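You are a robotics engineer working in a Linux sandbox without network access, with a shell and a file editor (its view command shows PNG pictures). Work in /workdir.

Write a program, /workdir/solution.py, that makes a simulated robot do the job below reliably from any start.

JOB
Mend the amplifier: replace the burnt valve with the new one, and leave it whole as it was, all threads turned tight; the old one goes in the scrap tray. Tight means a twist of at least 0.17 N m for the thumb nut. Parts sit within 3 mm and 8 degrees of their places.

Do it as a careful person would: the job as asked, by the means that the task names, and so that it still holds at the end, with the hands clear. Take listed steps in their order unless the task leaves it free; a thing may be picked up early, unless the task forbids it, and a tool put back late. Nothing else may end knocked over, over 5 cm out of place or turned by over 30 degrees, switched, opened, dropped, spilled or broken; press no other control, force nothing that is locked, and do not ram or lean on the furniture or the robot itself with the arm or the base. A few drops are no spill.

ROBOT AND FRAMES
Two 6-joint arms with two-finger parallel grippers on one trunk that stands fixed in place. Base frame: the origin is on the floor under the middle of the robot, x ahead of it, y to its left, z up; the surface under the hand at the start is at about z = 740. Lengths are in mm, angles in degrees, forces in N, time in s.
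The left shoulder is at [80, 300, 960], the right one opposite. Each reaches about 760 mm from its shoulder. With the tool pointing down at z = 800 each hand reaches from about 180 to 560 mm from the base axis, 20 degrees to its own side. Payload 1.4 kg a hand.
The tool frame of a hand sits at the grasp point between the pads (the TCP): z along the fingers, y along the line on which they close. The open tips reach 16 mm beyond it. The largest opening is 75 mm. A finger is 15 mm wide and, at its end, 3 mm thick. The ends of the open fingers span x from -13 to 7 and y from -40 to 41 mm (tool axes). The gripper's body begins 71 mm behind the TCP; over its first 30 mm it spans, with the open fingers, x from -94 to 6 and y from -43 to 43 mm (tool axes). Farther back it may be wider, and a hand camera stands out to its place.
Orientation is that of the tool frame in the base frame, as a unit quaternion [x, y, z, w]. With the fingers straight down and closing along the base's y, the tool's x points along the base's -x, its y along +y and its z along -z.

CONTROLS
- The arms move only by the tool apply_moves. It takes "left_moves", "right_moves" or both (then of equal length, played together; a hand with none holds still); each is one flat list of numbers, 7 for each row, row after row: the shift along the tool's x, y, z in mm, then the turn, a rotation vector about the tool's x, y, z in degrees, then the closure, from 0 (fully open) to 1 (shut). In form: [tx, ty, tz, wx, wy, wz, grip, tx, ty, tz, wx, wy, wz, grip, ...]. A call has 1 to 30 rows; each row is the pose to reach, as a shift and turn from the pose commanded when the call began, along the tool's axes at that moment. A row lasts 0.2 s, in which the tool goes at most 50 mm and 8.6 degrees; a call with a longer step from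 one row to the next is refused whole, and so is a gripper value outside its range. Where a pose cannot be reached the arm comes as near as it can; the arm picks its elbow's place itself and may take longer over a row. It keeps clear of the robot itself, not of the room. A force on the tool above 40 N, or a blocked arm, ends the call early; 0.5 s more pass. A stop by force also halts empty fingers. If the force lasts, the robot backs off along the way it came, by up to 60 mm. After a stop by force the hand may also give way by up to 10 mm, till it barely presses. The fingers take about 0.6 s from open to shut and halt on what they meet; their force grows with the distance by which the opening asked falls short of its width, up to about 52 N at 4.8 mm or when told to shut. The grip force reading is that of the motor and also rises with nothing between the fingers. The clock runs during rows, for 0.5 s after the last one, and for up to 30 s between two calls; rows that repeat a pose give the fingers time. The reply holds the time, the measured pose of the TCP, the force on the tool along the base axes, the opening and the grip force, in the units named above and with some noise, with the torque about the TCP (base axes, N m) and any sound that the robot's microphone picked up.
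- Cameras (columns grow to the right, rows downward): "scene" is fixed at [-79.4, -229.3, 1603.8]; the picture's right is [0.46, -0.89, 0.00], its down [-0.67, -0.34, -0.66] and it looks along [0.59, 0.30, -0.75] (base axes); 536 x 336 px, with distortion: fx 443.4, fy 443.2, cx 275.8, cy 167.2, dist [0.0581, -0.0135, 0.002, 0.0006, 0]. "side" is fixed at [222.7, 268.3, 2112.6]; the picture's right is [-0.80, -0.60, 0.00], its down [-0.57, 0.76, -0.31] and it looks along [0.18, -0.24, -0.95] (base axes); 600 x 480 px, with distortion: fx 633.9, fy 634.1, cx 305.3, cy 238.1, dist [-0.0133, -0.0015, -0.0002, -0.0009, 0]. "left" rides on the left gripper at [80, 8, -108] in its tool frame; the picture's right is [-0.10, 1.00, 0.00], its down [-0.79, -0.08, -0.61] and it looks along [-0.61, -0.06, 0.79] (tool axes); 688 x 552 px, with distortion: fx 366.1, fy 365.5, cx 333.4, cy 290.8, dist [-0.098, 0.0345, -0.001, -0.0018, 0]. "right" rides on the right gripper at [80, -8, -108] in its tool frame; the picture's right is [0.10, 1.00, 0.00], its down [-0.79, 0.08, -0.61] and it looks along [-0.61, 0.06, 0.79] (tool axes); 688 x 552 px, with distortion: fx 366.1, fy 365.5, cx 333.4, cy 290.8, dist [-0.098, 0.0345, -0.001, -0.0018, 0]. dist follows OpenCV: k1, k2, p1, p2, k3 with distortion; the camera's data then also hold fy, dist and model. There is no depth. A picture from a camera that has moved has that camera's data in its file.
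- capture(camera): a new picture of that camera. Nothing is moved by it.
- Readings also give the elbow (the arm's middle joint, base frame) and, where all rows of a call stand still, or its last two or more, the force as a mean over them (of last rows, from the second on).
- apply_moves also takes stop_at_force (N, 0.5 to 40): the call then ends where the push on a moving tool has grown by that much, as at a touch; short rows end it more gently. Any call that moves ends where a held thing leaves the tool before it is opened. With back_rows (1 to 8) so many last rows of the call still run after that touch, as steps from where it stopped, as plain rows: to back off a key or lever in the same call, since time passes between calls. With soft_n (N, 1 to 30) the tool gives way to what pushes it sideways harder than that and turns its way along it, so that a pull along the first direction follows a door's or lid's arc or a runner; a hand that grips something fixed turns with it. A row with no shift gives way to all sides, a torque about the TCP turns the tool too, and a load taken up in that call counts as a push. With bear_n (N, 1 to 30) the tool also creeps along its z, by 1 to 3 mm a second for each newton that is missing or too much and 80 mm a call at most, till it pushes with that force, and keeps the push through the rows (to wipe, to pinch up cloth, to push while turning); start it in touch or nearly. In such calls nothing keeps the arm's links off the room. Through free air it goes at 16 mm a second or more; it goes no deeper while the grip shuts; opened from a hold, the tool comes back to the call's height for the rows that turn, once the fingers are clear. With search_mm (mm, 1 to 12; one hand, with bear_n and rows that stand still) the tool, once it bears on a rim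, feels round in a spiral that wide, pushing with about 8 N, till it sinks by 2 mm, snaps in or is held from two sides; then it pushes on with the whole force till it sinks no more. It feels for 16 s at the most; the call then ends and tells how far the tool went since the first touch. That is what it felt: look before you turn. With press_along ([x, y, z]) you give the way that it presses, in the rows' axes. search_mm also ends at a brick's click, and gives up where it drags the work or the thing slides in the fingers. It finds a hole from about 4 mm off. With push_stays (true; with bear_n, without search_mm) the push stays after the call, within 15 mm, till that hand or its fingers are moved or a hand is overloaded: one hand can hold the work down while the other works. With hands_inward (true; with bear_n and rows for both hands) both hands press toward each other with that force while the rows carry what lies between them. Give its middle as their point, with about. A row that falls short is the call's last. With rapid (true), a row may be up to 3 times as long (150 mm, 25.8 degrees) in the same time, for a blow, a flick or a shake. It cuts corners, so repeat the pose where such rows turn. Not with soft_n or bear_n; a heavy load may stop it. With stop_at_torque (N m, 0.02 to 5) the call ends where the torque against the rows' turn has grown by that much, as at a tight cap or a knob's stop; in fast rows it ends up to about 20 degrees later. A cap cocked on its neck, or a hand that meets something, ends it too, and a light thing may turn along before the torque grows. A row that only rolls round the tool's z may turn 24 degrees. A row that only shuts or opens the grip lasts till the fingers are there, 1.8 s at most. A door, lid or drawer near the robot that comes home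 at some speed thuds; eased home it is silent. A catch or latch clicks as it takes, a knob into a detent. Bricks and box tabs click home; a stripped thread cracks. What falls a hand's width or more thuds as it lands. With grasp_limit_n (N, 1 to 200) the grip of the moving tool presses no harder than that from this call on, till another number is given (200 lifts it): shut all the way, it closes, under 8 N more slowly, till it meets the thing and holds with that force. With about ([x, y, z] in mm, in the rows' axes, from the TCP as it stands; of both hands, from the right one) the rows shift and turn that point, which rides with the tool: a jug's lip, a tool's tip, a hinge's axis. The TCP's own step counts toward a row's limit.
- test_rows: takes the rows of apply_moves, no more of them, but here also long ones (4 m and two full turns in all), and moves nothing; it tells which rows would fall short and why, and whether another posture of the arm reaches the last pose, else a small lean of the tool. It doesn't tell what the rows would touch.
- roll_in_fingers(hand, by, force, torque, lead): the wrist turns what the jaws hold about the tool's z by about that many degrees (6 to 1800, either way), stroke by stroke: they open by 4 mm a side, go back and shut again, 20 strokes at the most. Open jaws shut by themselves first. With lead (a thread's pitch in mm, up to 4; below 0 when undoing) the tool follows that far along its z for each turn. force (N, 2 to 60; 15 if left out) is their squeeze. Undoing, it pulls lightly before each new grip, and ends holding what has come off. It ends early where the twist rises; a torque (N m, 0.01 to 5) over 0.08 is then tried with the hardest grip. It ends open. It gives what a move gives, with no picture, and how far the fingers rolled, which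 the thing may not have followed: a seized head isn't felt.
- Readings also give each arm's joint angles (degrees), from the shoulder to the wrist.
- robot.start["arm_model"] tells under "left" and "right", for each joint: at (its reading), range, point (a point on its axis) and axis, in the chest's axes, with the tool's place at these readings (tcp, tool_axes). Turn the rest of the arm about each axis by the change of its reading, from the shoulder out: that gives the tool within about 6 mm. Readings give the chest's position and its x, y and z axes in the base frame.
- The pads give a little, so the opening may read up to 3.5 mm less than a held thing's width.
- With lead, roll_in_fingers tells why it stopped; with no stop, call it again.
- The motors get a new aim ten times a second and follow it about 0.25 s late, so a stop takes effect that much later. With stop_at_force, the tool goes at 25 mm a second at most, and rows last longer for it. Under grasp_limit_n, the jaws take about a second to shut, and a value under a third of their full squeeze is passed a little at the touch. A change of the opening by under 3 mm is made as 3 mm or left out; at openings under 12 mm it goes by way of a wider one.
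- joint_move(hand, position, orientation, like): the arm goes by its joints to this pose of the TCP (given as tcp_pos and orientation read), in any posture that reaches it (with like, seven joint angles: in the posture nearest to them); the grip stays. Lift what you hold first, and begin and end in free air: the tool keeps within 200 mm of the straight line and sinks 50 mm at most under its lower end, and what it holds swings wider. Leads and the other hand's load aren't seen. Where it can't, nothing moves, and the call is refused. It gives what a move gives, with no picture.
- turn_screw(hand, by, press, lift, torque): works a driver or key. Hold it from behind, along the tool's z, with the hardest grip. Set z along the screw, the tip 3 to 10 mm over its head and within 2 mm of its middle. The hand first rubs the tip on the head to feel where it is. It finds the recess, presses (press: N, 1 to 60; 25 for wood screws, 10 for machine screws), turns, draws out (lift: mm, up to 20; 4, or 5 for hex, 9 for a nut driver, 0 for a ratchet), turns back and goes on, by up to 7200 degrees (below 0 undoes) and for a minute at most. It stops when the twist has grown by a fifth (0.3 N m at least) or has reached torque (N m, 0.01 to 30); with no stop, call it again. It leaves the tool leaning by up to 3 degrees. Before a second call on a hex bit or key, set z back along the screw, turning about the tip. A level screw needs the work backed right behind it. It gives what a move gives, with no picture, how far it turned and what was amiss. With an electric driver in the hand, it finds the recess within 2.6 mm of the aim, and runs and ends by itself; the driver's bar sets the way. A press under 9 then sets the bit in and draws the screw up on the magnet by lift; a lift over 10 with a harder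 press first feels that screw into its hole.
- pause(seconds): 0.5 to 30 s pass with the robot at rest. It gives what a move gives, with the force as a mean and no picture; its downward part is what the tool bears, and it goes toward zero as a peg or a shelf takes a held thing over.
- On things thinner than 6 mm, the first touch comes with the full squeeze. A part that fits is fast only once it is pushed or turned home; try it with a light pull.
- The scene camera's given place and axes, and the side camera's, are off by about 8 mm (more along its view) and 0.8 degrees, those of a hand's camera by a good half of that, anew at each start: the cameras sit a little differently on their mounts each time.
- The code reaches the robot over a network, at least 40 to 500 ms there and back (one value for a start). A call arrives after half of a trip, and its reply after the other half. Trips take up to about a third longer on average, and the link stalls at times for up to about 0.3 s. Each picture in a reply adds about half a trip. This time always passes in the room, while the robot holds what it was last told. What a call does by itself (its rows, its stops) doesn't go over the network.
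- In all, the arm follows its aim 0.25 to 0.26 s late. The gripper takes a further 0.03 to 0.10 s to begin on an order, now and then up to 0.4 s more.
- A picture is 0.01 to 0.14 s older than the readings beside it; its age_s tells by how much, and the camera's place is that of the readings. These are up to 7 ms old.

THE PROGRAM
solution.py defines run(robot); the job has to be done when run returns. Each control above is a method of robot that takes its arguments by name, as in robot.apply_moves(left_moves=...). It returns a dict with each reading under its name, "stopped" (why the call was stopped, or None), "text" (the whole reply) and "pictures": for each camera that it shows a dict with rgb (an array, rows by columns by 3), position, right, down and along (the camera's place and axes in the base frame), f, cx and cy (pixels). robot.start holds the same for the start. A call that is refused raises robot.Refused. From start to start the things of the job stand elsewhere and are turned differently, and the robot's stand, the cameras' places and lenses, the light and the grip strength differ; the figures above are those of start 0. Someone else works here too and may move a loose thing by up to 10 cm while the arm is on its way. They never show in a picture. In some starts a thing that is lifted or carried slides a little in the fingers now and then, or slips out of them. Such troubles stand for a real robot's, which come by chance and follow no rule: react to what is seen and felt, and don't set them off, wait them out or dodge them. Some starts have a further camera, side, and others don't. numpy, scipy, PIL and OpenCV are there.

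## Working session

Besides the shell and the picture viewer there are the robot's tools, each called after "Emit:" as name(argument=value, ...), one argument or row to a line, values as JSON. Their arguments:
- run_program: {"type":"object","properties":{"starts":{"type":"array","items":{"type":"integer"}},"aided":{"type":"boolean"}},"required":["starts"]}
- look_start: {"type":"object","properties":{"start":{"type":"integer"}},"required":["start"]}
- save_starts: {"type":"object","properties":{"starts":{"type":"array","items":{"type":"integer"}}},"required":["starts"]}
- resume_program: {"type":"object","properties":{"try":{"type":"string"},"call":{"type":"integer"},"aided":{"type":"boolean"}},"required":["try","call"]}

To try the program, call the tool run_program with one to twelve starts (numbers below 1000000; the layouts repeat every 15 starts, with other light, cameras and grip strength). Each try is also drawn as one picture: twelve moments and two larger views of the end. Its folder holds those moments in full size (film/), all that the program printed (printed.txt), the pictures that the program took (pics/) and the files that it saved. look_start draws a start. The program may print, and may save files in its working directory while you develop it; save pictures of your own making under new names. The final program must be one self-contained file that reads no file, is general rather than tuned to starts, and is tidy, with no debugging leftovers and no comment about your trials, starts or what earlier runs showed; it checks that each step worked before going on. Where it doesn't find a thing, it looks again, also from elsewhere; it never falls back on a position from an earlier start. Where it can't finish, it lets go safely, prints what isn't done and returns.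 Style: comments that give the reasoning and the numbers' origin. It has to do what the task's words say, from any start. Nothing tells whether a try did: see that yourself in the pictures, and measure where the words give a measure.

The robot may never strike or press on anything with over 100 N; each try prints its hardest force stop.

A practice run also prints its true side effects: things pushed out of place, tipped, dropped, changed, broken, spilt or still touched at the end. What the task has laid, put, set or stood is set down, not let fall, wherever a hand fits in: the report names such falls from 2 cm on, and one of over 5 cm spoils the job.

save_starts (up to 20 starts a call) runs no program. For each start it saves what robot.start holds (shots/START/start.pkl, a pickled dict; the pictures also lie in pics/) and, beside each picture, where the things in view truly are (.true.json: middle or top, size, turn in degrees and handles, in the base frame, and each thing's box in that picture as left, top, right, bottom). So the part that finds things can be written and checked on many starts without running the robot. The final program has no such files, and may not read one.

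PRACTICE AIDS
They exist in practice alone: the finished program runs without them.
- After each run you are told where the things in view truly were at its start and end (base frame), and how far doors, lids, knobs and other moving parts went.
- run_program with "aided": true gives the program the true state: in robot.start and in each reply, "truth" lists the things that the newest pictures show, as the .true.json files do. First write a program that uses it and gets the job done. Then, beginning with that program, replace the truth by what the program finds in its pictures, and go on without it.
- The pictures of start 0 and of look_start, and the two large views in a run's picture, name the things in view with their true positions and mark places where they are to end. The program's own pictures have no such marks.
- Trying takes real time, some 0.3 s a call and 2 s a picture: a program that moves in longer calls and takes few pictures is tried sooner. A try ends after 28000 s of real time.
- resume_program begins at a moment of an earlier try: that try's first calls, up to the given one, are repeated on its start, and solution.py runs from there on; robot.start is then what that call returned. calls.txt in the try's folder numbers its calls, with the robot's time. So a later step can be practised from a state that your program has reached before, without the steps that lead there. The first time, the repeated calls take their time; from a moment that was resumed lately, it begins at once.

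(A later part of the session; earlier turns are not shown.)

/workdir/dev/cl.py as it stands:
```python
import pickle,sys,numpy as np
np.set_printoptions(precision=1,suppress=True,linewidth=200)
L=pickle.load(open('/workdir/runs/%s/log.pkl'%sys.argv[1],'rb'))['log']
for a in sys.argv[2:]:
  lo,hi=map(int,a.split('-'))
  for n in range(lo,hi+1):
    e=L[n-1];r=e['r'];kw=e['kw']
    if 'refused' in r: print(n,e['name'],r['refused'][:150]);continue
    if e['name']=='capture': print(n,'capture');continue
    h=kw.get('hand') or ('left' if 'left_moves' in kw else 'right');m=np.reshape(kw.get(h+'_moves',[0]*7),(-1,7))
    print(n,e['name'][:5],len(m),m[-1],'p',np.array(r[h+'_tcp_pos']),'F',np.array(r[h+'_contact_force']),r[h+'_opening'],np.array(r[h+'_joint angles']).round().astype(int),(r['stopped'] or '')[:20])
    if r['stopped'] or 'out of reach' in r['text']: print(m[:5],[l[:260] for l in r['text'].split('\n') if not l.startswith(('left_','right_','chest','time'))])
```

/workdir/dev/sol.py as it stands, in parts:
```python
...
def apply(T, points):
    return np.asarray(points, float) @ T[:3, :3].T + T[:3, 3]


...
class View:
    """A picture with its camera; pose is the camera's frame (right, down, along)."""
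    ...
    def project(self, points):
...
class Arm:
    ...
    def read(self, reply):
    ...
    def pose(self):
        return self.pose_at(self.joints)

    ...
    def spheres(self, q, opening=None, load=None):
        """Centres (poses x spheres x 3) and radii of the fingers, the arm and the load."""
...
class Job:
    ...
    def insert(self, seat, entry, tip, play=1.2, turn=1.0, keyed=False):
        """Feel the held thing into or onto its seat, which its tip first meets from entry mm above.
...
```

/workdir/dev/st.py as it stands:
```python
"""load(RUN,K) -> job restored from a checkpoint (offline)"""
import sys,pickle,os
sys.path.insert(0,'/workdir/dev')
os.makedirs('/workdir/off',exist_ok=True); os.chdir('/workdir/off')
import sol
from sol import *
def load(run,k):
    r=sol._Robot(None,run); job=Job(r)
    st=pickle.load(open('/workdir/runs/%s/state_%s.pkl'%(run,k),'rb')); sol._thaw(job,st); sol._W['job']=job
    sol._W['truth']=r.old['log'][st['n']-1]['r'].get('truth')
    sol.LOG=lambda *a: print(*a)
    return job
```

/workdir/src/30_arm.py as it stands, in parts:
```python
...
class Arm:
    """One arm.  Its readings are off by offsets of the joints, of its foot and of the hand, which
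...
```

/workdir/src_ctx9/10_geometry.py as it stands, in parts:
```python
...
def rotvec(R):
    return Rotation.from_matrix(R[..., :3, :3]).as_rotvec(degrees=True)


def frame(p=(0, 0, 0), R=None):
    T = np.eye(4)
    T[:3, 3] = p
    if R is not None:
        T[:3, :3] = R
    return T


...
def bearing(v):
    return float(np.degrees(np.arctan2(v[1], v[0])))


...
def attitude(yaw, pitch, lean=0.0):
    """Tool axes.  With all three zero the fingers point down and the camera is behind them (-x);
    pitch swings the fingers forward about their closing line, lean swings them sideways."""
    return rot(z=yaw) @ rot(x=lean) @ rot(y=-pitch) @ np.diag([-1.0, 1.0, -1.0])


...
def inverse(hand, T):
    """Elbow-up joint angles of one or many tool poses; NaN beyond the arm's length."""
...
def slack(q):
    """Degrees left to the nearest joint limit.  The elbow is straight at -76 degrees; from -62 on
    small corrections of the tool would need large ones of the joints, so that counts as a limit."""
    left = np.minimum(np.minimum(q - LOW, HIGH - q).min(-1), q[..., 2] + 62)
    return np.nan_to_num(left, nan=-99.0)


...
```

```bash
cd /workdir; cat > dev/nl.sh <<'E'
#!/bin/bash
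grep -e examine -e retrieved -e "EXP" -e TROUBLE -e CRASH -e "nut hold" -e "drag" -e "grip nut" -e "EVENT [smf]" /workdir/runs/$1/log.txt | sed "s/np.float64//g; s/array//g; s/  */ /g; s/\([0-9]\.[0-9][0-9]\)[0-9]*/\1/g; s/{0: \([-0-9]*\), 15: [-0-9]*, 30: [-0-9]*, 45: \([-0-9]*\), 60: [-0-9]*, 75: [-0-9]*, 90: \([-0-9]*\), .*135: \([-0-9]*\), .*180: \([-0-9]*\)}/U\1 L\2 R\3 x\4 I\5/" | cut -c1-${W:-150}
E
chmod +x dev/nl.sh; cut -c1-330 runs/040_start14/log.txt | head -20; dev/nl.sh 041_start49
```

```text
[141 0s] STEP 5 taking off a nut call 141 real 0.04
[141 0s] EXP parked off [ 0.3 -1.   0.6] z 747 tilt 0/0.9 yaw -31/-59
[144 388s]   match nut (0.42, 55, array([-0.33, -0.18,  0.17,  0.01, -0.02,  0.  ]), 0.3)
[146 393s]   settle 0 [-0.64 -0.36 -1.37 -0.21  0.24  0.09]
[147 394s]   grip nut 22.0
[149 400s] EVENT slide held nut [2.2 0.7 4.8] z 888.0 tilt 0 9
[151 402s]   TEXT apply_moves ['heard: thud']
[151 402s] EVENT nut at [415.9 -84.5 747. ] tilt 1
[152 405s] EXP drops [-21.01 -74.29 886.03] 10.75
[154 408s]   brass [([-47.0, -82.0, 750.0], 341)]
[160 422s]   examine [-46.01 -82.87 751.4 ] [0.9  0.25 0.9 ] [403. -56. 396.] 0.6 0.9 0 0 {0: 243, 15: 215, 30: 190, 45: 199, 60: 176, 75: 186, 90: 198, 105: 178, 120: 145, 135: 156, 150: 173, 165: 187, 180: 184}
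[160 422s]   retrieved nut [-46.01 -82.87 750.5 ] off [ 1.1 -1.1 -0. ] z 747 tilt 0/0.0 yaw -85/0
[163 430s]   nut hold 0.89 [0.0050000000000000044] [ 0.47 -0.47 -0.74] [ 0.47 -0.47 -0.74] 231
[167 436s]   match nut (0.43, 60, array([ 0.38,  0.18,  0.22, -0.02, -0.02, -0.  ]), 0.7)
[170 443s]   settle 1 [ 0.61 -0.63 -0.32 -0.06 -0.15 -0.05]
[171 444s]   grip nut 22.0
[173 446s]   match nut (0.37, 36, array([-0.88,  1.01,  0.36, -0.37, -0.38,  0.01]), 0.4)
[173 446s]   truth off [ 1.5 -1.   0. ] z 775 tilt 1/0.5 yaw -84/0
[176 452s]   match nut (0.38, 36, array([-1.75,  1.35,  0.62, -0.28, -0.35, -0.  ]), 0.4)
[176 452s]   truth off [0.8 0.3 0.6] z 777 tilt 2/1.9 yaw -77/6
[159 0s] EXP parked off [ 0. 0.6 -0.9] z 747 tilt 0/0.4 yaw -87/-74
[170 391s] grip nut 22.7
[176 405s] EXP drops [-55.39 -78.07 868.58] 7.91
[185 420s] examine [ -49.36 -106.16 743.69] [0.85 0.75 0.8 ] [384. 365. 375.] 0.5 0.4 180 0 U319 L286 R256 x274 I373
[185 420s] retrieved nut [ -49.36 -106.16 743.3 ] off [ 0.2 -0.4 0.2] z 747 tilt 180/180.0 yaw -150/180
[187 425s] nut hold 0.42 [2.02] [ 0.25 0.43 -0.87] [-0.25 0.43 0.87] 209
[193 438s] grip nut 22.4
[214 476s] examine [ -47.27 -113.34 752.18] [0.79 0.83 0.75] [368. 244. 285.] 0.5 0.3 90 -59 U149 L178 R297 x192 I128
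[214 476s] retrieved nut [ -47.27 -113.34 751.85] off [ 1.1 -0.3 -0.9] z 751 tilt 90/90.0 yaw -150/-58
[216 482s] nut hold 0.55 [0.82] [ 0.22 0.13 -0.97] [ 0.97 0.26 -0. ] 185
[222 494s] grip nut 22.1
[242 526s] examine [ -47.42 -114.43 752.64] [0.86 0.83 0.8 ] [244. 389. 293.] 0.4 0.6 45 85 U187 L307 R191 x214 I190
[242 526s] retrieved nut [ -47.42 -114.43 752.02] off [ 0.7 -1. 0.5] z 750 tilt 46/45.0 yaw -123/84
[244 532s] nut hold 0.38 [-0.13] [-0.03 -0.36 -0.93] [ 0.41 0. -0.91] 290
[251 542s] grip nut 23.0
[274 581s] examine [ -44.34 -119.46 751.18] [0.83 0.92 0.75] [392. 451. 358.] 0.5 0.7 0 0 U397 L346 R277 x308 I321
[274 581s] retrieved nut [ -44.34 -119.46 750.5 ] off [ 0.5 -0.3 0. ] z 747 tilt 0/0.0 yaw 154/0
[274 581s] EXP parked off [ 0.5 -0.3 0. ] z 747 tilt 0/0.0 yaw 154/0
[280 593s] grip nut 22.7
[285 602s] EXP drops [-99.44 -58.46 882.39] 8.78
[297 624s] examine [ -58.66 -103.83 744.28] [0.83 0.66 0.78] [375. 328. 341.] 0.3 1.0 180 0 U288 L265 R228 x240 I344
[297 624s] retrieved nut [ -58.66 -103.83 743.3 ] off [ 0.8 -0.7 0.2] z 747 tilt 180/180.0 yaw -9/180
[299 632s] nut hold 0.41 [2.02] [ 0.25 0.43 -0.87] [-0.25 0.43 0.87] 191
[304 640s] grip nut 22.1
[307 648s] EVENT slide held nut [-2.4 -0.3 1.9] z 811.0 tilt 180 109
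[324 676s] examine [ -41.16 -107.88 750.44] [0.87 0.9 0.87] [396. 446. 412.] 0.3 -0.1 0 0 U417 L363 R300 x323 I351
[324 676s] retrieved nut [ -41.16 -107.88 750.5 ] off [-0.1 -0.2 0. ] z 747 tilt 0/0.0 yaw 146/0
[324 676s] EXP parked off [-0.1 -0.2 0. ] z 747 tilt 0/0.0 yaw 146/0
[330 690s] grip nut 22.1
[336 702s] EXP drops [-90.04 -58.25 837.73] 23.29
[346 719s] examine [-140.64 -45.86 752.13] [0.8 0.74 0.88] [228. 229. 249.] 0.2 0.1 45 42 U121 L234 R150 x162 I128
[346 719s] retrieved nut [-140.64 -45.86 752.02] off [-1.3 0. 0.5] z 750 tilt 46/45.0 yaw -48/42
[349 727s] nut hold -9.0 [2.80] [0.52 0.48 0.71] [-0. 0. 1.] 0
[349 727s] drag 1.27 [-137.12 -49.77 761.81] [-38.97 -22.5 0. ] [ 0.63 0.17 -0.75]
[368 769s] examine [-135.76 -53.81 751.66] [0.88 0.9 0.87] [420. 450. 386.] 0.3 1.2 0 0 U414 L366 R287 x320 I342
[368 769s] retrieved nut [-135.76 -53.81 750.5 ] off [ 0.8 -0.8 0. ] z 747 tilt 0/0.0 yaw -48/0
[370 774s] nut hold -9.0 [2.80] [-0. 0. 1.] [-0. 0. 1.] 0
[370 774s] drag 1.3 [-135.76 -53.81 753.72] [-38.97 -22.5 0. ] [ 0.52 -0.04 -0.85]
[386 808s] examine [-135.61 -53.11 751.01] [0.87 0.9 0.89] [404. 443. 432.] 0.1 0.5 0 0 U425 L379 R292 x337 I357
[386 808s] retrieved nut [-135.61 -53.11 750.5 ] off [ 0.1 -0.6 0. ] z 747 tilt 0/0.0 yaw -47/0
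[388 813s] nut hold -9.0 [2.80] [-0. 0. 1.] [-0. 0. 1.] 0
[388 813s] drag 1.3 [-135.61 -53.11 753.72] [-38.97 -22.5 0. ] [ 0.66 -0. -0.75]
[408 850s] examine [-133.98 -62.67 752.11] [0.91 0.84 0.89] [425. 376. 439.] 0.3 0.1 45 -169 U356 L413 R325 x364 I305
[408 850s] retrieved nut [-133.98 -62.67 752.02] off [ 0.2 -0.4 0.5] z 750 tilt 46/45.0 yaw -57/-169
[411 860s] nut hold 0.61 [-0.04] [ 0.7 0.13 -0.71] [ 0. 0. -1.] 51
[418 874s] grip nut 21.8
[421 882s] EVENT slide held nut [3.1 0.5 2.5] z 850.0 tilt 45 30
[439 909s] examine [-118.5 -109.65 751.1 ] [0.86 0.86 0.89] [392. 421. 423.] 0.3 0.6 0 0 U410 L361 R289 x322 I346
[439 909s] retrieved nut [-118.5 -109.65 750.5 ] off [ 0.7 -0.5 0. ] z 747 tilt 0/0.0 yaw 27/0
[439 909s] EXP parked off [ 0.7 -0.5 0. ] z 747 tilt 0/0.0 yaw 27/0
[445 920s] grip nut 22.1
[451 931s] EXP drops [-79.91 -68.13 801.99] 46.27
[461 955s] examine [-83.2 -48.83 752.37] [0.88 0.89 0.9 ] [259. 357. 263.] 0.6 0.3 45 21 U154 L291 R183 x208 I183
[461 955s] retrieved nut [-83.2 -48.83 752.02] off [ 0.1 -0.3 0.5] z 750 tilt 46/45.0 yaw 48/21
[464 962s] nut hold -9.0 [2.80] [0.66 0.26 0.71] [-0. 0. 1.] 0
[464 962s] drag 1.3 [-81.34 -53.74 761.81] [-45. 0. 0.] [ 0.54 0.21 -0.81]
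[481 998s] examine [-83.13 -49.62 752.53] [0.86 0.9 0.89] [268. 372. 276.] 0.6 0.5 45 21 U186 L302 R197 x222 I205
[481 998s] retrieved nut [-83.13 -49.62 752.02] off [ 0.9 -0.2 0.5] z 750 tilt 46/45.0 yaw 47/21
[483 1003s] nut hold -9.0 [2.80] [0.66 0.26 0.71] [-0. 0. 1.] 0
[483 1003s] drag 1.32 [-81.26 -54.54 761.81] [-45. 0. 0.] [ 0.54 0.21 -0.81]
[500 1039s] examine [-83.49 -49.33 752.19] [0.89 0.88 0.87] [369. 360. 284.] 0.2 0.2 45 21 U259 L337 R254 x256 I231
[500 1039s] retrieved nut [-83.49 -49.33 752.02] off [ 0.6 -0.6 0.5] z 750 tilt 46/45.0 yaw 47/21
[502 1046s] nut hold -9.0 [2.80] [0.66 0.26 0.71] [-0. 0. 1.] 0
[502 1046s] drag 1.31 [-81.62 -54.24 761.81] [-45. 0. 0.] [ 0.54 0.21 -0.81]
[521 1081s] examine [-83.28 -49.5 752.51] [0.9 0.88 0.81] [336. 344. 268.] 0.4 0.5 45 21 U216 L314 R237 x252 I207
[521 1081s] retrieved nut [-83.28 -49.5 752.02] off [ 0.8 -0.4 0.5] z 750 tilt 46/45.0 yaw 47/21
[523 1088s] nut hold -9.0 [2.80] [0.66 0.26 0.71] [-0. 0. 1.] 0
[523 1088s] drag 1.32 [-81.42 -54.42 761.81] [-45. 0. 0.] [ 0.54 0.21 -0.81]
[540 1124s] examine [-83.25 -49.19 751.38] [0.89 0.89 0.87] [370. 342. 268.] 0.3 -0.6 45 21 U221 L324 R251 x255 I214
[540 1124s] retrieved nut [-83.25 -49.19 752.02] off [0.5 0.6 0.5] z 750 tilt 46/45.0 yaw 46/21
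[542 1129s] nut hold -9.0 [2.80] [0.66 0.26 0.71] [-0. 0. 1.] 0
[542 1129s] drag 1.31 [-81.38 -54.11 761.81] [-45. 0. 0.] [ 0.54 0.21 -0.81]
[559 1161s] examine [-83.52 -49.73 751.81] [0.88 0.87 0.9 ] [268. 302. 368.] 0.2 -0.2 45 21 U175 L311 R244 x242 I192
[559 1161s] retrieved nut [-83.52 -49.73 752.02] off [0. 0.4 0.5] z 750 tilt 46/45.0 yaw 47/21
[561 1166s] nut hold -9.0 [2.80] [0.66 0.26 0.71] [-0. 0. 1.] 0
[561 1166s] drag 1.32 [-81.65 -54.65 761.81] [-45. 0. 0.] [ 0.54 0.21 -0.81]
[579 1200s] examine [-83.78 -49.78 752.32] [0.88 0.88 0.9 ] [369. 277. 264.] 0.6 0.3 45 21 U185 L301 R202 x227 I189
[579 1200s] retrieved nut [-83.78 -49.78 752.02] off [1.1 0.1 0.5] z 750 tilt 46/45.0 yaw 46/21
[582 1208s] nut hold -9.0 [2.80] [0.66 0.26 0.71] [-0. 0. 1.] 0
[582 1208s] drag 1.32 [-81.91 -54.69 761.81] [-45. 0. 0.] [ 0.52 -0.04 -0.85]
[590 1228s] TROUBLE a nut can't be stood up ['park_nut']
[601 1243s] examine [-82.3 -68.29 751.6 ] [0.91 0.86 0.87] [384. 405. 431.] 0.3 -0.4 45 169 U350 L405 R320 x356 I299
[601 1243s] retrieved nut [-82.3 -68.29 752.02] off [-0.1 -0.8 0.5] z 750 tilt 46/45.0 yaw 53/169
[603 1249s] nut hold 0.38 [-0.15] [ 0.7 -0.13 -0.71] [ 0. 0. -1.] 43
[611 1264s] grip nut 23.0
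[633 1301s] examine [-149.16 -109.78 751.49] [0.88 0.9 0.84] [397. 449. 404.] 0.6 1.0 0 0 U412 L360 R297 x323 I345
[633 1301s] retrieved nut [-149.16 -109.78 750.5 ] off [-0.2 -0.2 0. ] z 747 tilt 0/0.0 yaw 147/0
[633 1301s] EXP parked off [-0.2 -0.2 0. ] z 747 tilt 0/0.0 yaw 147/0
[639 1313s] grip nut 22.7
[645 1327s] EXP drops [ -9.89 -79.39 850.27] 15.63
[654 1342s] examine [ -42.72 -149.86 750.77] [0.89 0.91 0.86] [405. 449. 426.] 0.3 0.3 0 0 U425 L361 R294 x325 I355
[654 1342s] retrieved nut [ -42.72 -149.86 750.5 ] off [ 0.9 -0.7 0. ] z 747 tilt 0/0.0 yaw -69/0
[654 1342s] EXP parked off [ 0.9 -0.7 0. ] z 747 tilt 0/0.0 yaw -69/0
[661 1355s] grip nut 22.7
[663 1359s] EVENT slide held nut [2.9 0.9 5.8] z 894.0 tilt 0 3
[666 1364s] EXP drops [-19.15 -96.17 893.43] 4.2
[676 1383s] examine [-18.63 -96.8 751.01] [0.84 0.91 0.86] [387. 454. 383.] 0.6 0.5 0 0 U405 L346 R279 x310 I330
[676 1383s] retrieved nut [-18.63 -96.8 750.5 ] off [ 0.8 -0.6 0. ] z 747 tilt 0/0.0 yaw -76/0
[678 1389s] nut hold 0.89 [-0.00] [ 0.59 0. -0.81] [ 0.59 0. -0.81] 333
[685 1401s] grip nut 22.1
[705 1433s] examine [ -15.13 -110.51 750.56] [0.86 0.8 0.88] [395. 399. 420.] 0.4 0.1 0 0 U403 L358 R276 x310 I341
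[705 1433s] retrieved nut [ -15.13 -110.51 750.5 ] off [ 0.5 -0.1 0. ] z 747 tilt 0/0.0 yaw -64/0
[705 1433s] EXP parked off [ 0.5 -0.1 0. ] z 747 tilt 0/0.0 yaw -64/0
[712 1449s] grip nut 22.4
[718 1460s] EXP drops [-75.37 -67.97 852.7 ] 32.91
[727 1476s] examine [-81.59 -48.58 750.95] [0.86 0.72 0.88] [325. 220. 245.] 0.3 -0.9 90 -29 U93 L148 R260 x163 I55
[727 1476s] retrieved nut [-81.59 -48.58 751.85] off [-0.4 -0.3 -0.9] z 751 tilt 90/90.0 yaw 61/-29
[729 1482s] nut hold -9.0 [2.80] [ 0.87 -0.49 0. ] [-0. 0. 1.] 0
[729 1482s] drag 1.15 [-82.04 -49.36 762.96] [-45. 0. 0.] [ 0.64 -0. -0.77]
[744 1510s] examine [-80.79 -60.49 752.23] [0.86 0.88 0.85] [261. 258. 237.] 0.4 0.2 45 -42 U108 L251 R165 x184 I146
[744 1510s] retrieved nut [-80.79 -60.49 752.02] off [ 0.3 -0.5 0.5] z 750 tilt 46/45.0 yaw 18/-42
[746 1517s] nut hold 0.07 [0.71] [ 0.73 0.01 -0.68] [ 0.86 0.5 -0.1 ] 9
[753 1530s] grip nut 23.0
[776 1568s] examine [-101.8 -109.32 757.61] [0.84 0. 0. ] [ 303. -294. -370.] 1.5 5.8 90 140 U-384 L-305 R-159 x-283 I-482
[786 1587s] examine [206.63 12.41 751.83] [0.41 0.34 0.36] [470. 422. 424.] 1.2 -0.0 120 -51 U356 L368 R326 x334 I354
[798 1628s] examine [-141.37 -131.64 750.79] [0.88 0.9 0.86] [402. 447. 418.] 0.2 0.3 0 0 U422 L356 R288 x322 I351
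[798 1628s] retrieved nut [-141.37 -131.64 750.5 ] off [ 0.7 -1.4 0. ] z 747 tilt 0/0.0 yaw -33/0
[798 1628s] EXP parked off [ 0.7 -1.4 0. ] z 747 tilt 0/0.0 yaw -33/0
```

```bash
cd /workdir; dev/nl.sh 040_start14 | tail -32; grep -m3 -B4 "out of reach" runs/040_start14/log.txt | cut -c1-300; cd dev; cat > t.py <<'E'
from st import *
L=pickle.load(open('/workdir/runs/041_start49/log.pkl','rb'))['log']
job=load('041_start49','c463');arm=job.arm
for n in list(range(465,474))+list(range(371,379)):
    e=L[n-1]
    if e['name']=='capture':continue
    arm.read(e['r']);print(n,len(e['kw'].get('left_moves',[]))//7,apply(inv(job.amp),apply(arm.pose,(0,0,16))).round(1),e['r']['left_contact_force'],arm.opening,[(t['centre'],t['tilt']) for t in e['r']['truth'] if 'nut' in t['name'] and t['centre'][2]<800])
E
python3 t.py
```

```text
[141 0s] EXP parked off [ 0.3 -1. 0.6] z 747 tilt 0/0.9 yaw -31/-59
[147 394s] grip nut 22.0
[149 400s] EVENT slide held nut [2.2 0.7 4.8] z 888.0 tilt 0 9
[152 405s] EXP drops [-21.01 -74.29 886.03] 10.75
[160 422s] examine [-46.01 -82.87 751.4 ] [0.9 0.25 0.9 ] [403. -56. 396.] 0.6 0.9 0 0 U243 L199 R198 x156 I184
[160 422s] retrieved nut [-46.01 -82.87 750.5 ] off [ 1.1 -1.1 -0. ] z 747 tilt 0/0.0 yaw -85/0
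[163 430s] nut hold 0.89 [0.00] [ 0.47 -0.47 -0.74] [ 0.47 -0.47 -0.74] 231
[171 444s] grip nut 22.0
[192 485s] examine [-42.26 -96.78 751.86] [0.91 0.46 0.9 ] [399. 93. 431.] 0.4 1.4 0 0 U301 L280 R253 x236 I247
[192 485s] retrieved nut [-42.26 -96.78 750.5 ] off [ 1.5 -0.3 -0. ] z 747 tilt 0/0.0 yaw -77/0
[192 485s] EXP parked off [ 1.5 -0.3 -0. ] z 747 tilt 0/0.0 yaw -77/0
[199 501s] grip nut 23.2
[204 512s] EXP drops [ 64.41 -68.77 854.9 ] 26.9
[212 532s] examine [ 15.88 -54.52 743.38] [0.84 0.74 0.85] [347. 351. 337.] 0.8 0.1 180 0 U296 L278 R253 x264 I343
[212 532s] retrieved nut [ 15.88 -54.52 743.3 ] off [ 0.8 -0.3 0.2] z 747 tilt 180/180.0 yaw -26/180
[214 539s] nut hold -59.26 [2.80] [ 0. 0. -1.] [-0. 0. 1.] 4
[214 539s] drag 0.46 [ 15.88 -54.52 753.8 ] [-31.82 31.82 0. ] [ 0.54 -0.54 -0.64]
[231 579s] examine [ 15.63 -52.74 740.88] [0.83 0.16 0.81] [315. 28. 334.] 2.6 -7.7 90 154 U128 L116 R169 x117 I117
[231 579s] retrieved nut [ 15.63 -52.74 740.88] off [-4.8 3.3 6.1] z 747 tilt 180/90.0 yaw -26/154
[233 584s] nut hold -9.0 [2.80] [-0.9 0.43 0. ] [-0. 0. 1.] 0
[233 584s] drag 0.01 [ 15.33 -51.89 751.99] [-31.82 31.82 0. ] [ 0.85 -0.19 -0.49]
[251 626s] examine [ 18.89 -91.35 744.42] [0.85 0.52 0.8 ] [384. 168. 369.] 0.5 1.1 180 0 U264 L249 R237 x230 I301
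[251 626s] retrieved nut [ 18.89 -91.35 743.3 ] None
[253 632s] nut hold 0.57 [2.02] [ 0. -0.5 -0.87] [-0. -0.5 0.87] 165
[258 642s] grip nut 22.8
[269 662s] TROUBLE the arm stopped: out of reach ['park_nut', 'put_down', 'set_down', 'back_off', 'line', 'follow', 'run_joints', 'send']
[273 666s] TROUBLE the arm stopped: out of reach ['recover', 'back_off', 'line', 'follow', 'run_joints', 'send']
[277 670s] TROUBLE the arm stopped: out of reach ['recover', 'back_off', 'line', 'follow', 'run_joints', 'send']
[281 674s] TROUBLE the arm stopped: out of reach ['recover', 'back_off', 'line', 'follow', 'run_joints', 'send']
[285 679s] TROUBLE the arm stopped: out of reach ['recover', 'back_off', 'line', 'follow', 'run_joints', 'send']
[289 683s] TROUBLE the arm stopped: out of reach ['recover', 'back_off', 'line', 'follow', 'run_joints', 'send']
[263 652s]   match nut (0.36, 22, array([-1.17,  0.05, -0.31,  0.  ,  0.03,  0.  ]), 1.0)
[263 652s]   truth off [ 0.5  0.3 -0.4] z 779 tilt 106/106.2 yaw -103/86
[265 656s]   settle 0 [ 0.36  0.64  0.64  0.15 -0.01  0.15]
[266 658s]   lower [-0.58 -2.21 -0.45 -0.4  -0.13 -0.28] [-2.4, -0.3, 10.1] off [ 0.3 -0.   0.2] z 753 tilt 106/105.9 yaw -103/87
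[269 662s]   TEXT apply_moves ["right hand out of reach, approached as far as the arm can: row 2 (row 2: the arm would meet the robot's body; short by 4.0 mm and 0.0 degrees)"]
[269 662s] TROUBLE the arm stopped: out of reach ['park_nut', 'put_down', 'set_down', 'back_off', 'line', 'follow', 'run_joints', 'send']
[273 666s]   TEXT apply_moves ["right hand out of reach, approached as far as the arm can: row 1 (row 1: the arm would meet the robot's body; short by 4.0 mm and 0.0 degrees)"]
465 1 [  43.  -115.8  875.5] [-3.7, 3.7, -0.1] 0.0 [([420.0, 312.0, 750.0], 46)]
466 10 [-80.8 -63.9 807.1] [2.3, -1.9, -0.7] 0.0 [([420.0, 312.0, 750.0], 46)]
467 7 [-82.  -52.1 772.3] [-3.2, 1.0, 3.1] 0.0 [([420.0, 312.0, 750.0], 46)]
468 5 [-83.5 -49.1 768.5] [-3.1, 0.1, 2.6] 0.0 [([420.0, 312.0, 750.0], 46)]
469 4 [-84.9 -51.4 767.6] [-1.6, 0.1, -0.1] 0.0 [([420.0, 312.0, 750.0], 46)]
470 4 [-85.1 -54.7 762.7] [-2.9, -1.9, 9.2] 0.0 [([420.0, 312.0, 750.0], 48)]
471 16 [ -85.3 -109.5  752. ] [2.1, 0.7, -2.1] 0.0 [([420.0, 312.0, 750.0], 46)]
472 8 [ -82.  -123.3  794.6] [1.7, 1.5, -2.2] 0.0 [([420.0, 312.0, 750.0], 46)]
473 6 [ -41.  -109.1  864. ] [-3.8, 3.3, -0.5] 0.0 [([420.0, 312.0, 750.0], 46)]
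371 1 [  47.2 -123.9  866. ] [-3.2, 3.6, 1.0] 0.0 [([418.0, 365.0, 747.0], 0)]
372 27 [-133.5  -62.9  860.3] [3.9, 1.6, -0.1] 0.0 [([418.0, 365.0, 747.0], 0)]
373 5 [-135.2  -63.5  796.7] [1.3, -0.1, 2.2] 0.0 [([418.0, 365.0, 747.0], 0)]
374 7 [-135.5  -51.3  765.5] [-3.0, -0.4, 2.0] 0.0 [([418.0, 365.0, 747.0], 0)]
375 6 [-134.4  -50.7  759.3] [-1.6, -0.1, 2.4] 0.0 [([418.0, 365.0, 747.0], 0)]
376 4 [-136.4  -49.1  755.5] [-0.6, 0.8, 6.1] 0.0 [([419.0, 366.0, 748.0], 12)]
377 18 [-110.2 -104.5  742.9] [2.8, 2.0, -3.8] 0.0 [([418.0, 365.0, 747.0], 0)]
378 8 [-110.6 -115.6  786.9] [2.1, 0.0, -2.8] 0.0 [([418.0, 365.0, 747.0], 0)]
```

```bash
cd /workdir; python3 dev/cl.py 040_start14 264-277 | cut -c1-260 | grep -v "^ \[\|^\[\["; cd dev; cat > t.py <<'E'
from st import *
L=pickle.load(open('/workdir/runs/040_start14/log.pkl','rb'))['log']
job=load('040_start14','c262');arm=job.arm
for n in (266,269,273):
    arm.read(L[n-1]['r']); c,r=arm.spheres(arm.q); c=c[0]
    print(n,arm.q.round(),arm.pose[:3,3].round(),arm.pose[:3,2],[(c[i].round().tolist(),int(r[i])) for i in range(76,89)])
E
python3 t.py
```

```text
264 apply 4 [15.8  3.5 12.2 -1.8  1.3 -1.8  1. ] p [ 325.5 -111.3  761.4] F [0.7 0.2 2.3] 22.8 [ 46  22   0 144 -15 119  39] 
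265 apply 5 [-11.8   6.9   6.4   0.8  -2.6   2.8   1. ] p [ 327.9 -109.2  757.4] F [-1.3 -2.9  2.2] 22.8 [ 46  24   0 144 -17 120  39] 
266 apply 7 [ 24.9 -12.9   2.9   0.8   3.5  -2.2   1. ] p [ 327.2 -111.1  752.5] F [-2.4 -0.3 10.1] 22.8 [ 46  25   0 144 -18 120  39] 
267 apply 1 [-17.    5.   -3.9  -0.5  -2.4   1.    1. ] p [ 327.8 -110.9  753. ] F [-1.2 -1.1  2. ] 22.8 [ 46  25   0 144 -18 120  39] 
268 apply 1 [ 0.   0.   0.   0.  -0.  -0.   0.5] p [ 327.9 -110.9  753.1] F [-0.7 -0.7 -0.5] 35.7 [ 46  25   0 144 -18 120  39] 
269 apply 8 [-16.7  -4.3 -46.5   0.7  -0.8   0.6   0.5] p [ 325.7 -108.1  765.1] F [ 1.9  1.4 -3.1] 35.7 [ 46  22   0 144 -15 120  40] 
270 joint 1 [0 0 0 0 0 0 0] p [ 324.1 -109.1  764.2] F [ 0.8 -0.2  0.3] 35.7 [ 46  22   0 144 -15 120  40] 
271 apply 1 [-2.3  0.1  0.1  0.  -0.3  0.2  0.5] p [ 324.7 -109.7  764.2] F [-0.5  0.2  0. ] 35.7 [ 46  22   0 144 -15 120  40] 
272 apply 1 [ 0.  -0.   0.   0.  -0.   0.   0.5] p [ 324.7 -109.6  764.2] F [ 0.2 -0.4 -0.5] 35.7 [ 46  22   0 144 -15 120  40] 
273 apply 8 [-23.    2.  -46.9   0.2  -1.1   0.9   0.5] p [ 324.8 -108.5  769.3] F [ 1.9  1.2 -2.8] 35.7 [ 46  20   0 144 -14 120  40] 
274 joint 1 [0 0 0 0 0 0 0] p [ 324.9 -108.8  769. ] F [ 1.1  1.6 -0.4] 35.7 [ 46  21   0 144 -14 120  40] 
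275 apply 1 [-2.3  0.1  0.   0.  -0.3  0.2  0.5] p [ 324.9 -108.8  769. ] F [ 0.6  0.5 -0.5] 35.7 [ 46  21   0 144 -14 120  40] 
276 apply 1 [ 0.   0.   0.  -0.   0.  -0.   0.5] p [ 324.9 -108.8  769.1] F [0.3 0.6 0.1] 35.7 [ 46  21   0 144 -14 120  40] 
277 apply 8 [-24.1   2.6 -46.8   0.   -1.4   1.1   0.5] p [ 325.5 -106.9  774. ] F [ 2.6  0.  -2.2] 35.7 [ 46  20   0 144 -14 120  40] 
266 [ 46.  25.  54. -18. -30.  39.] [ 339. -108.  761.] [ 0.7  -0.04 -0.72] [([297.0, -105.0, 867.0], 32), ([276.0, -104.0, 889.0], 32), ([254.0, -103.0, 911.0], 32), ([198.0, -100.0, 784.0], 21), ([224.0, -102.0, 807.0], 12), ([251.0, -103.0, 830.0], 12), ([287.0, -69.0, 941.0], 42), ([226.0, -130.0, 974.0], 45), ([264.0, -92.0, 973.0], 38), ([150.0, -205.0, 1203.0], 55), ([200.0, -155.0, 1155.0], 38), ([208.0, -147.0, 1097.0], 38), ([217.0, -138.0, 1033.0], 38)]
269 [ 46.  22.  54. -15. -30.  40.] [ 337. -105.  773.] [ 0.7  -0.03 -0.71] [([294.0, -102.0, 880.0], 32), ([273.0, -102.0, 901.0], 32), ([251.0, -101.0, 923.0], 32), ([196.0, -97.0, 795.0], 21), ([222.0, -98.0, 819.0], 12), ([249.0, -100.0, 841.0], 12), ([282.0, -67.0, 953.0], 42), ([222.0, -129.0, 986.0], 45), ([260.0, -90.0, 985.0], 38), ([139.0, -213.0, 1208.0], 55), ([190.0, -160.0, 1165.0], 38), ([200.0, -150.0, 1107.0], 38), ([212.0, -139.0, 1044.0], 38)]
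273 [ 46.  21.  54. -14. -31.  40.] [ 336. -106.  777.] [ 0.7  -0.03 -0.71] [([293.0, -103.0, 884.0], 32), ([272.0, -102.0, 905.0], 32), ([250.0, -101.0, 927.0], 32), ([195.0, -97.0, 799.0], 21), ([221.0, -99.0, 823.0], 12), ([248.0, -100.0, 846.0], 12), ([282.0, -67.0, 958.0], 42), ([222.0, -129.0, 990.0], 45), ([259.0, -90.0, 989.0], 38), ([136.0, -216.0, 1210.0], 55), ([187.0, -163.0, 1168.0], 38), ([198.0, -152.0, 1110.0], 38), ([210.0, -140.0, 1048.0], 38)]
```

```bash
cd /workdir; python3 - <<'E'
import cv2,json,numpy as np,sys
sys.path.insert(0,'dev')
from sol import *
import pickle
ims=[]
for s in (0,3):
    st=pickle.load(open('shots/%d/start.pkl'%s,'rb'))
    if 'side' not in st['pictures']: continue
    v=View(st['pictures']['side']);im=cv2.resize(cv2.LUT(v.rgb[...,::-1].copy(),(255*(np.arange(256)/255)**.55).astype(np.uint8)),None,fx=1.6,fy=1.6,interpolation=cv2.INTER_CUBIC)
    for z,c in ((740,(0,255,0)),(900,(0,0,255))):
        P=np.array([(-150,-450,z),(140,-450,z),(140,450,z),(-150,450,z)],float)
        cv2.polylines(im,[np.int32(v.project(P)*1.6)],True,c,1)
    ims.append(im)
cv2.imwrite('v/a.png',np.hstack(ims))
E
```

```text
(no output)
```

View /workdir/v/a.png

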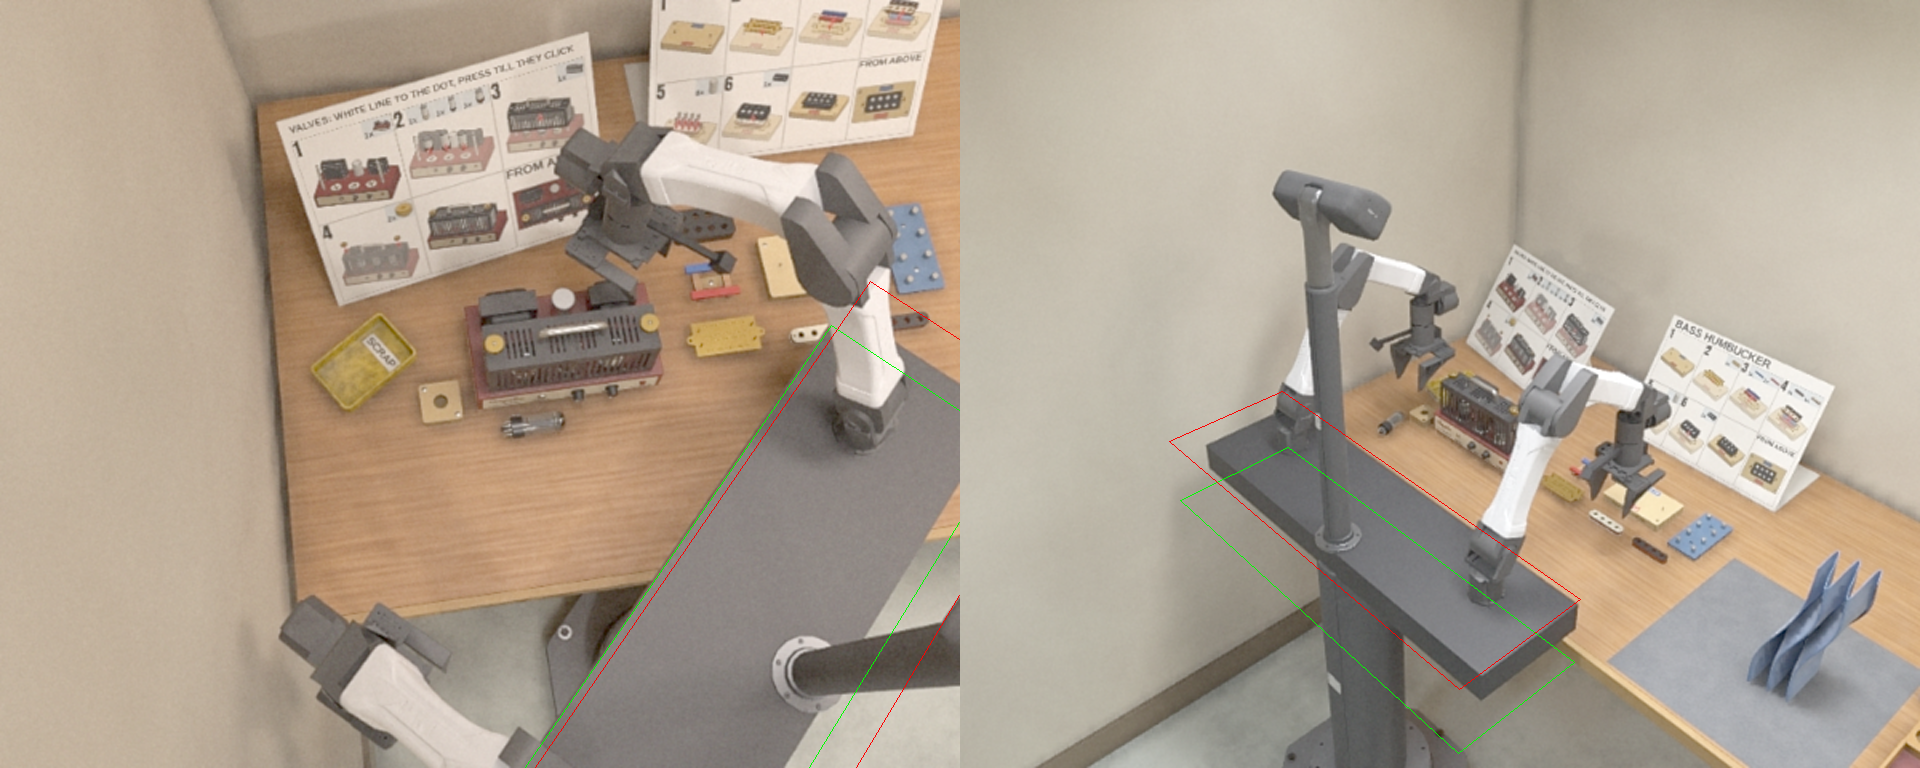

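```bash
cd /workdir; cp solution.py /tmp/keep.py; python3 - <<'E'
src=''.join(open('src/'+f).read() for f in ('10_geometry.py','20_vision.py','30_arm.py'))
open('solution.py','w').write(src+'''
import pickle
def run(robot):
    rng=np.random.default_rng(0);out=[]
    arm=Arm(robot,"right");T0=arm.reading
    for i in range(400):
        y=rng.uniform(-400,100);z=rng.choice([rng.uniform(750,850),rng.uniform(750,1000)])
        R=attitude(bearing((200,y+300))+rng.uniform(-100,100),rng.uniform(-30,55),rng.uniform(-30,30))
        poses=np.array([frame((x,y,z),R) for x in np.arange(400,100,-10)])
        q=inverse("right",poses);ok=np.cumprod(slack(q)>1).astype(bool)
        if ok.sum()<8: continue
        steps=inv(T0)@poses[ok]
        rows=np.c_[steps[:,:3,3],rotvec(steps),np.zeros(len(steps))]
        try: r=robot.test_rows(right_moves=rows.ravel().tolist())
        except robot.Refused as x: r=dict(text="REF "+str(x))
        out.append((poses[ok],r["text"]))
    pickle.dump(out,open("probe.pkl","wb"))
    print(len(out),out[0][1][:600],out[1][1][:600])
''')
E
```

```text
(no output)
```

Emit:
run_program(
  starts=[0],
)

```text
start 0: the program ran to its end; ended at 22 s after 315 calls; force stops 0; side effects: none; picture: runs/042_start0/film.png
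truly, at the start (base frame, mm): valve cage middle [425.0, -170.0, 860.0], turned -135.0 degrees; preamp valve middle [467.0, -128.0, 821.0], turned -135.0 degrees; new valve middle [414.0, -79.0, 755.0], turned 144.0 degrees; rectifier valve middle [383.0, -213.0, 826.0], turned -135.0 degrees; thumb nut middle [496.0, -99.0, 897.0], turned -135.0 degrees; thumb nut middle [354.0, -242.0, 897.0], turned -135.0 degrees; burnt valve middle [425.0, -170.0, 831.0], turned -135.0 degrees; amp scrap top [660.0, -9.0, 744.0], turned 168.0 degrees; amplifier chassis middle [448.0, -193.0, 822.0], turned -135.0 degrees; amplifier tone knob middle [352.0, -180.0, 775.0], turned to -135.0 degrees (shut -135.0, open 135.0); red bar magnet middle [319.0, -401.0, 752.0], turned -135.0 degrees; blue bar magnet middle [349.0, -431.0, 752.0], turned -135.0 degrees; brass base plate middle [270.0, -352.0, 760.0], turned -135.0 degrees; amplifier volume knob middle [386.0, -146.0, 775.0], turned to -135.0 degrees (shut -135.0, open 135.0); bass pickup cover middle [395.0, -482.0, 750.0], turned -135.0 degrees; cream bobbin middle [163.0, -441.0, 746.0], turned -135.0 degrees
truly, at the end (base frame, mm): valve cage middle [425.0, -170.0, 860.0], turned -135.0 degrees; preamp valve middle [467.0, -128.0, 821.0], turned -135.0 degrees; new valve middle [414.0, -79.0, 755.0], turned 144.0 degrees; rectifier valve middle [383.0, -213.0, 826.0], turned -135.0 degrees; thumb nut middle [496.0, -99.0, 897.0], turned -135.0 degrees; thumb nut middle [354.0, -242.0, 897.0], turned -135.0 degrees; burnt valve middle [425.0, -170.0, 831.0], turned -135.0 degrees; amp scrap top [660.0, -9.0, 744.0], turned 168.0 degrees; amplifier chassis middle [448.0, -193.0, 822.0], turned -135.0 degrees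; amplifier tone knob middle [352.0, -180.0, 775.0], turned to -135.0 degrees (shut -135.0, open 135.0); red bar magnet middle [319.0, -401.0, 752.0], turned -135.0 degrees; blue bar magnet middle [349.0, -431.0, 752.0], turned -135.0 degrees; brass base plate middle [270.0, -352.0, 760.0], turned -135.0 degrees; amplifier volume knob middle [386.0, -146.0, 775.0], turned to -135.0 degrees (shut -135.0, open 135.0); bass pickup cover middle [395.0, -482.0, 750.0], turned -135.0 degrees; cream bobbin middle [163.0, -441.0, 746.0], turned -135.0 degrees
truly, parts that move: amplifier tone knob turns from -135 (shut) to 135 (open) degrees: -135 at the start, -135 to -135 on the way, -135 at the end; amplifier volume knob turns from -135 (shut) to 135 (open) degrees: -135 at the start, -135 to -135 on the way, -135 at the end
315 right hand would fall short: row 20, 21, 22, 23, 24, 25, 26, 27, 28, 29, 30 (row 20: the arm would meet the robot's body; short by 5.0 mm and 0.0 degrees; no clear posture reaches the last pose from here) right hand would fall short: row 24, 25, 26, 27, 28, 29, 30 (row 24: the arm would meet the robot's body; short by 12.0 mm and 0.0 degrees; no clear posture reaches the last pose from here)
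```

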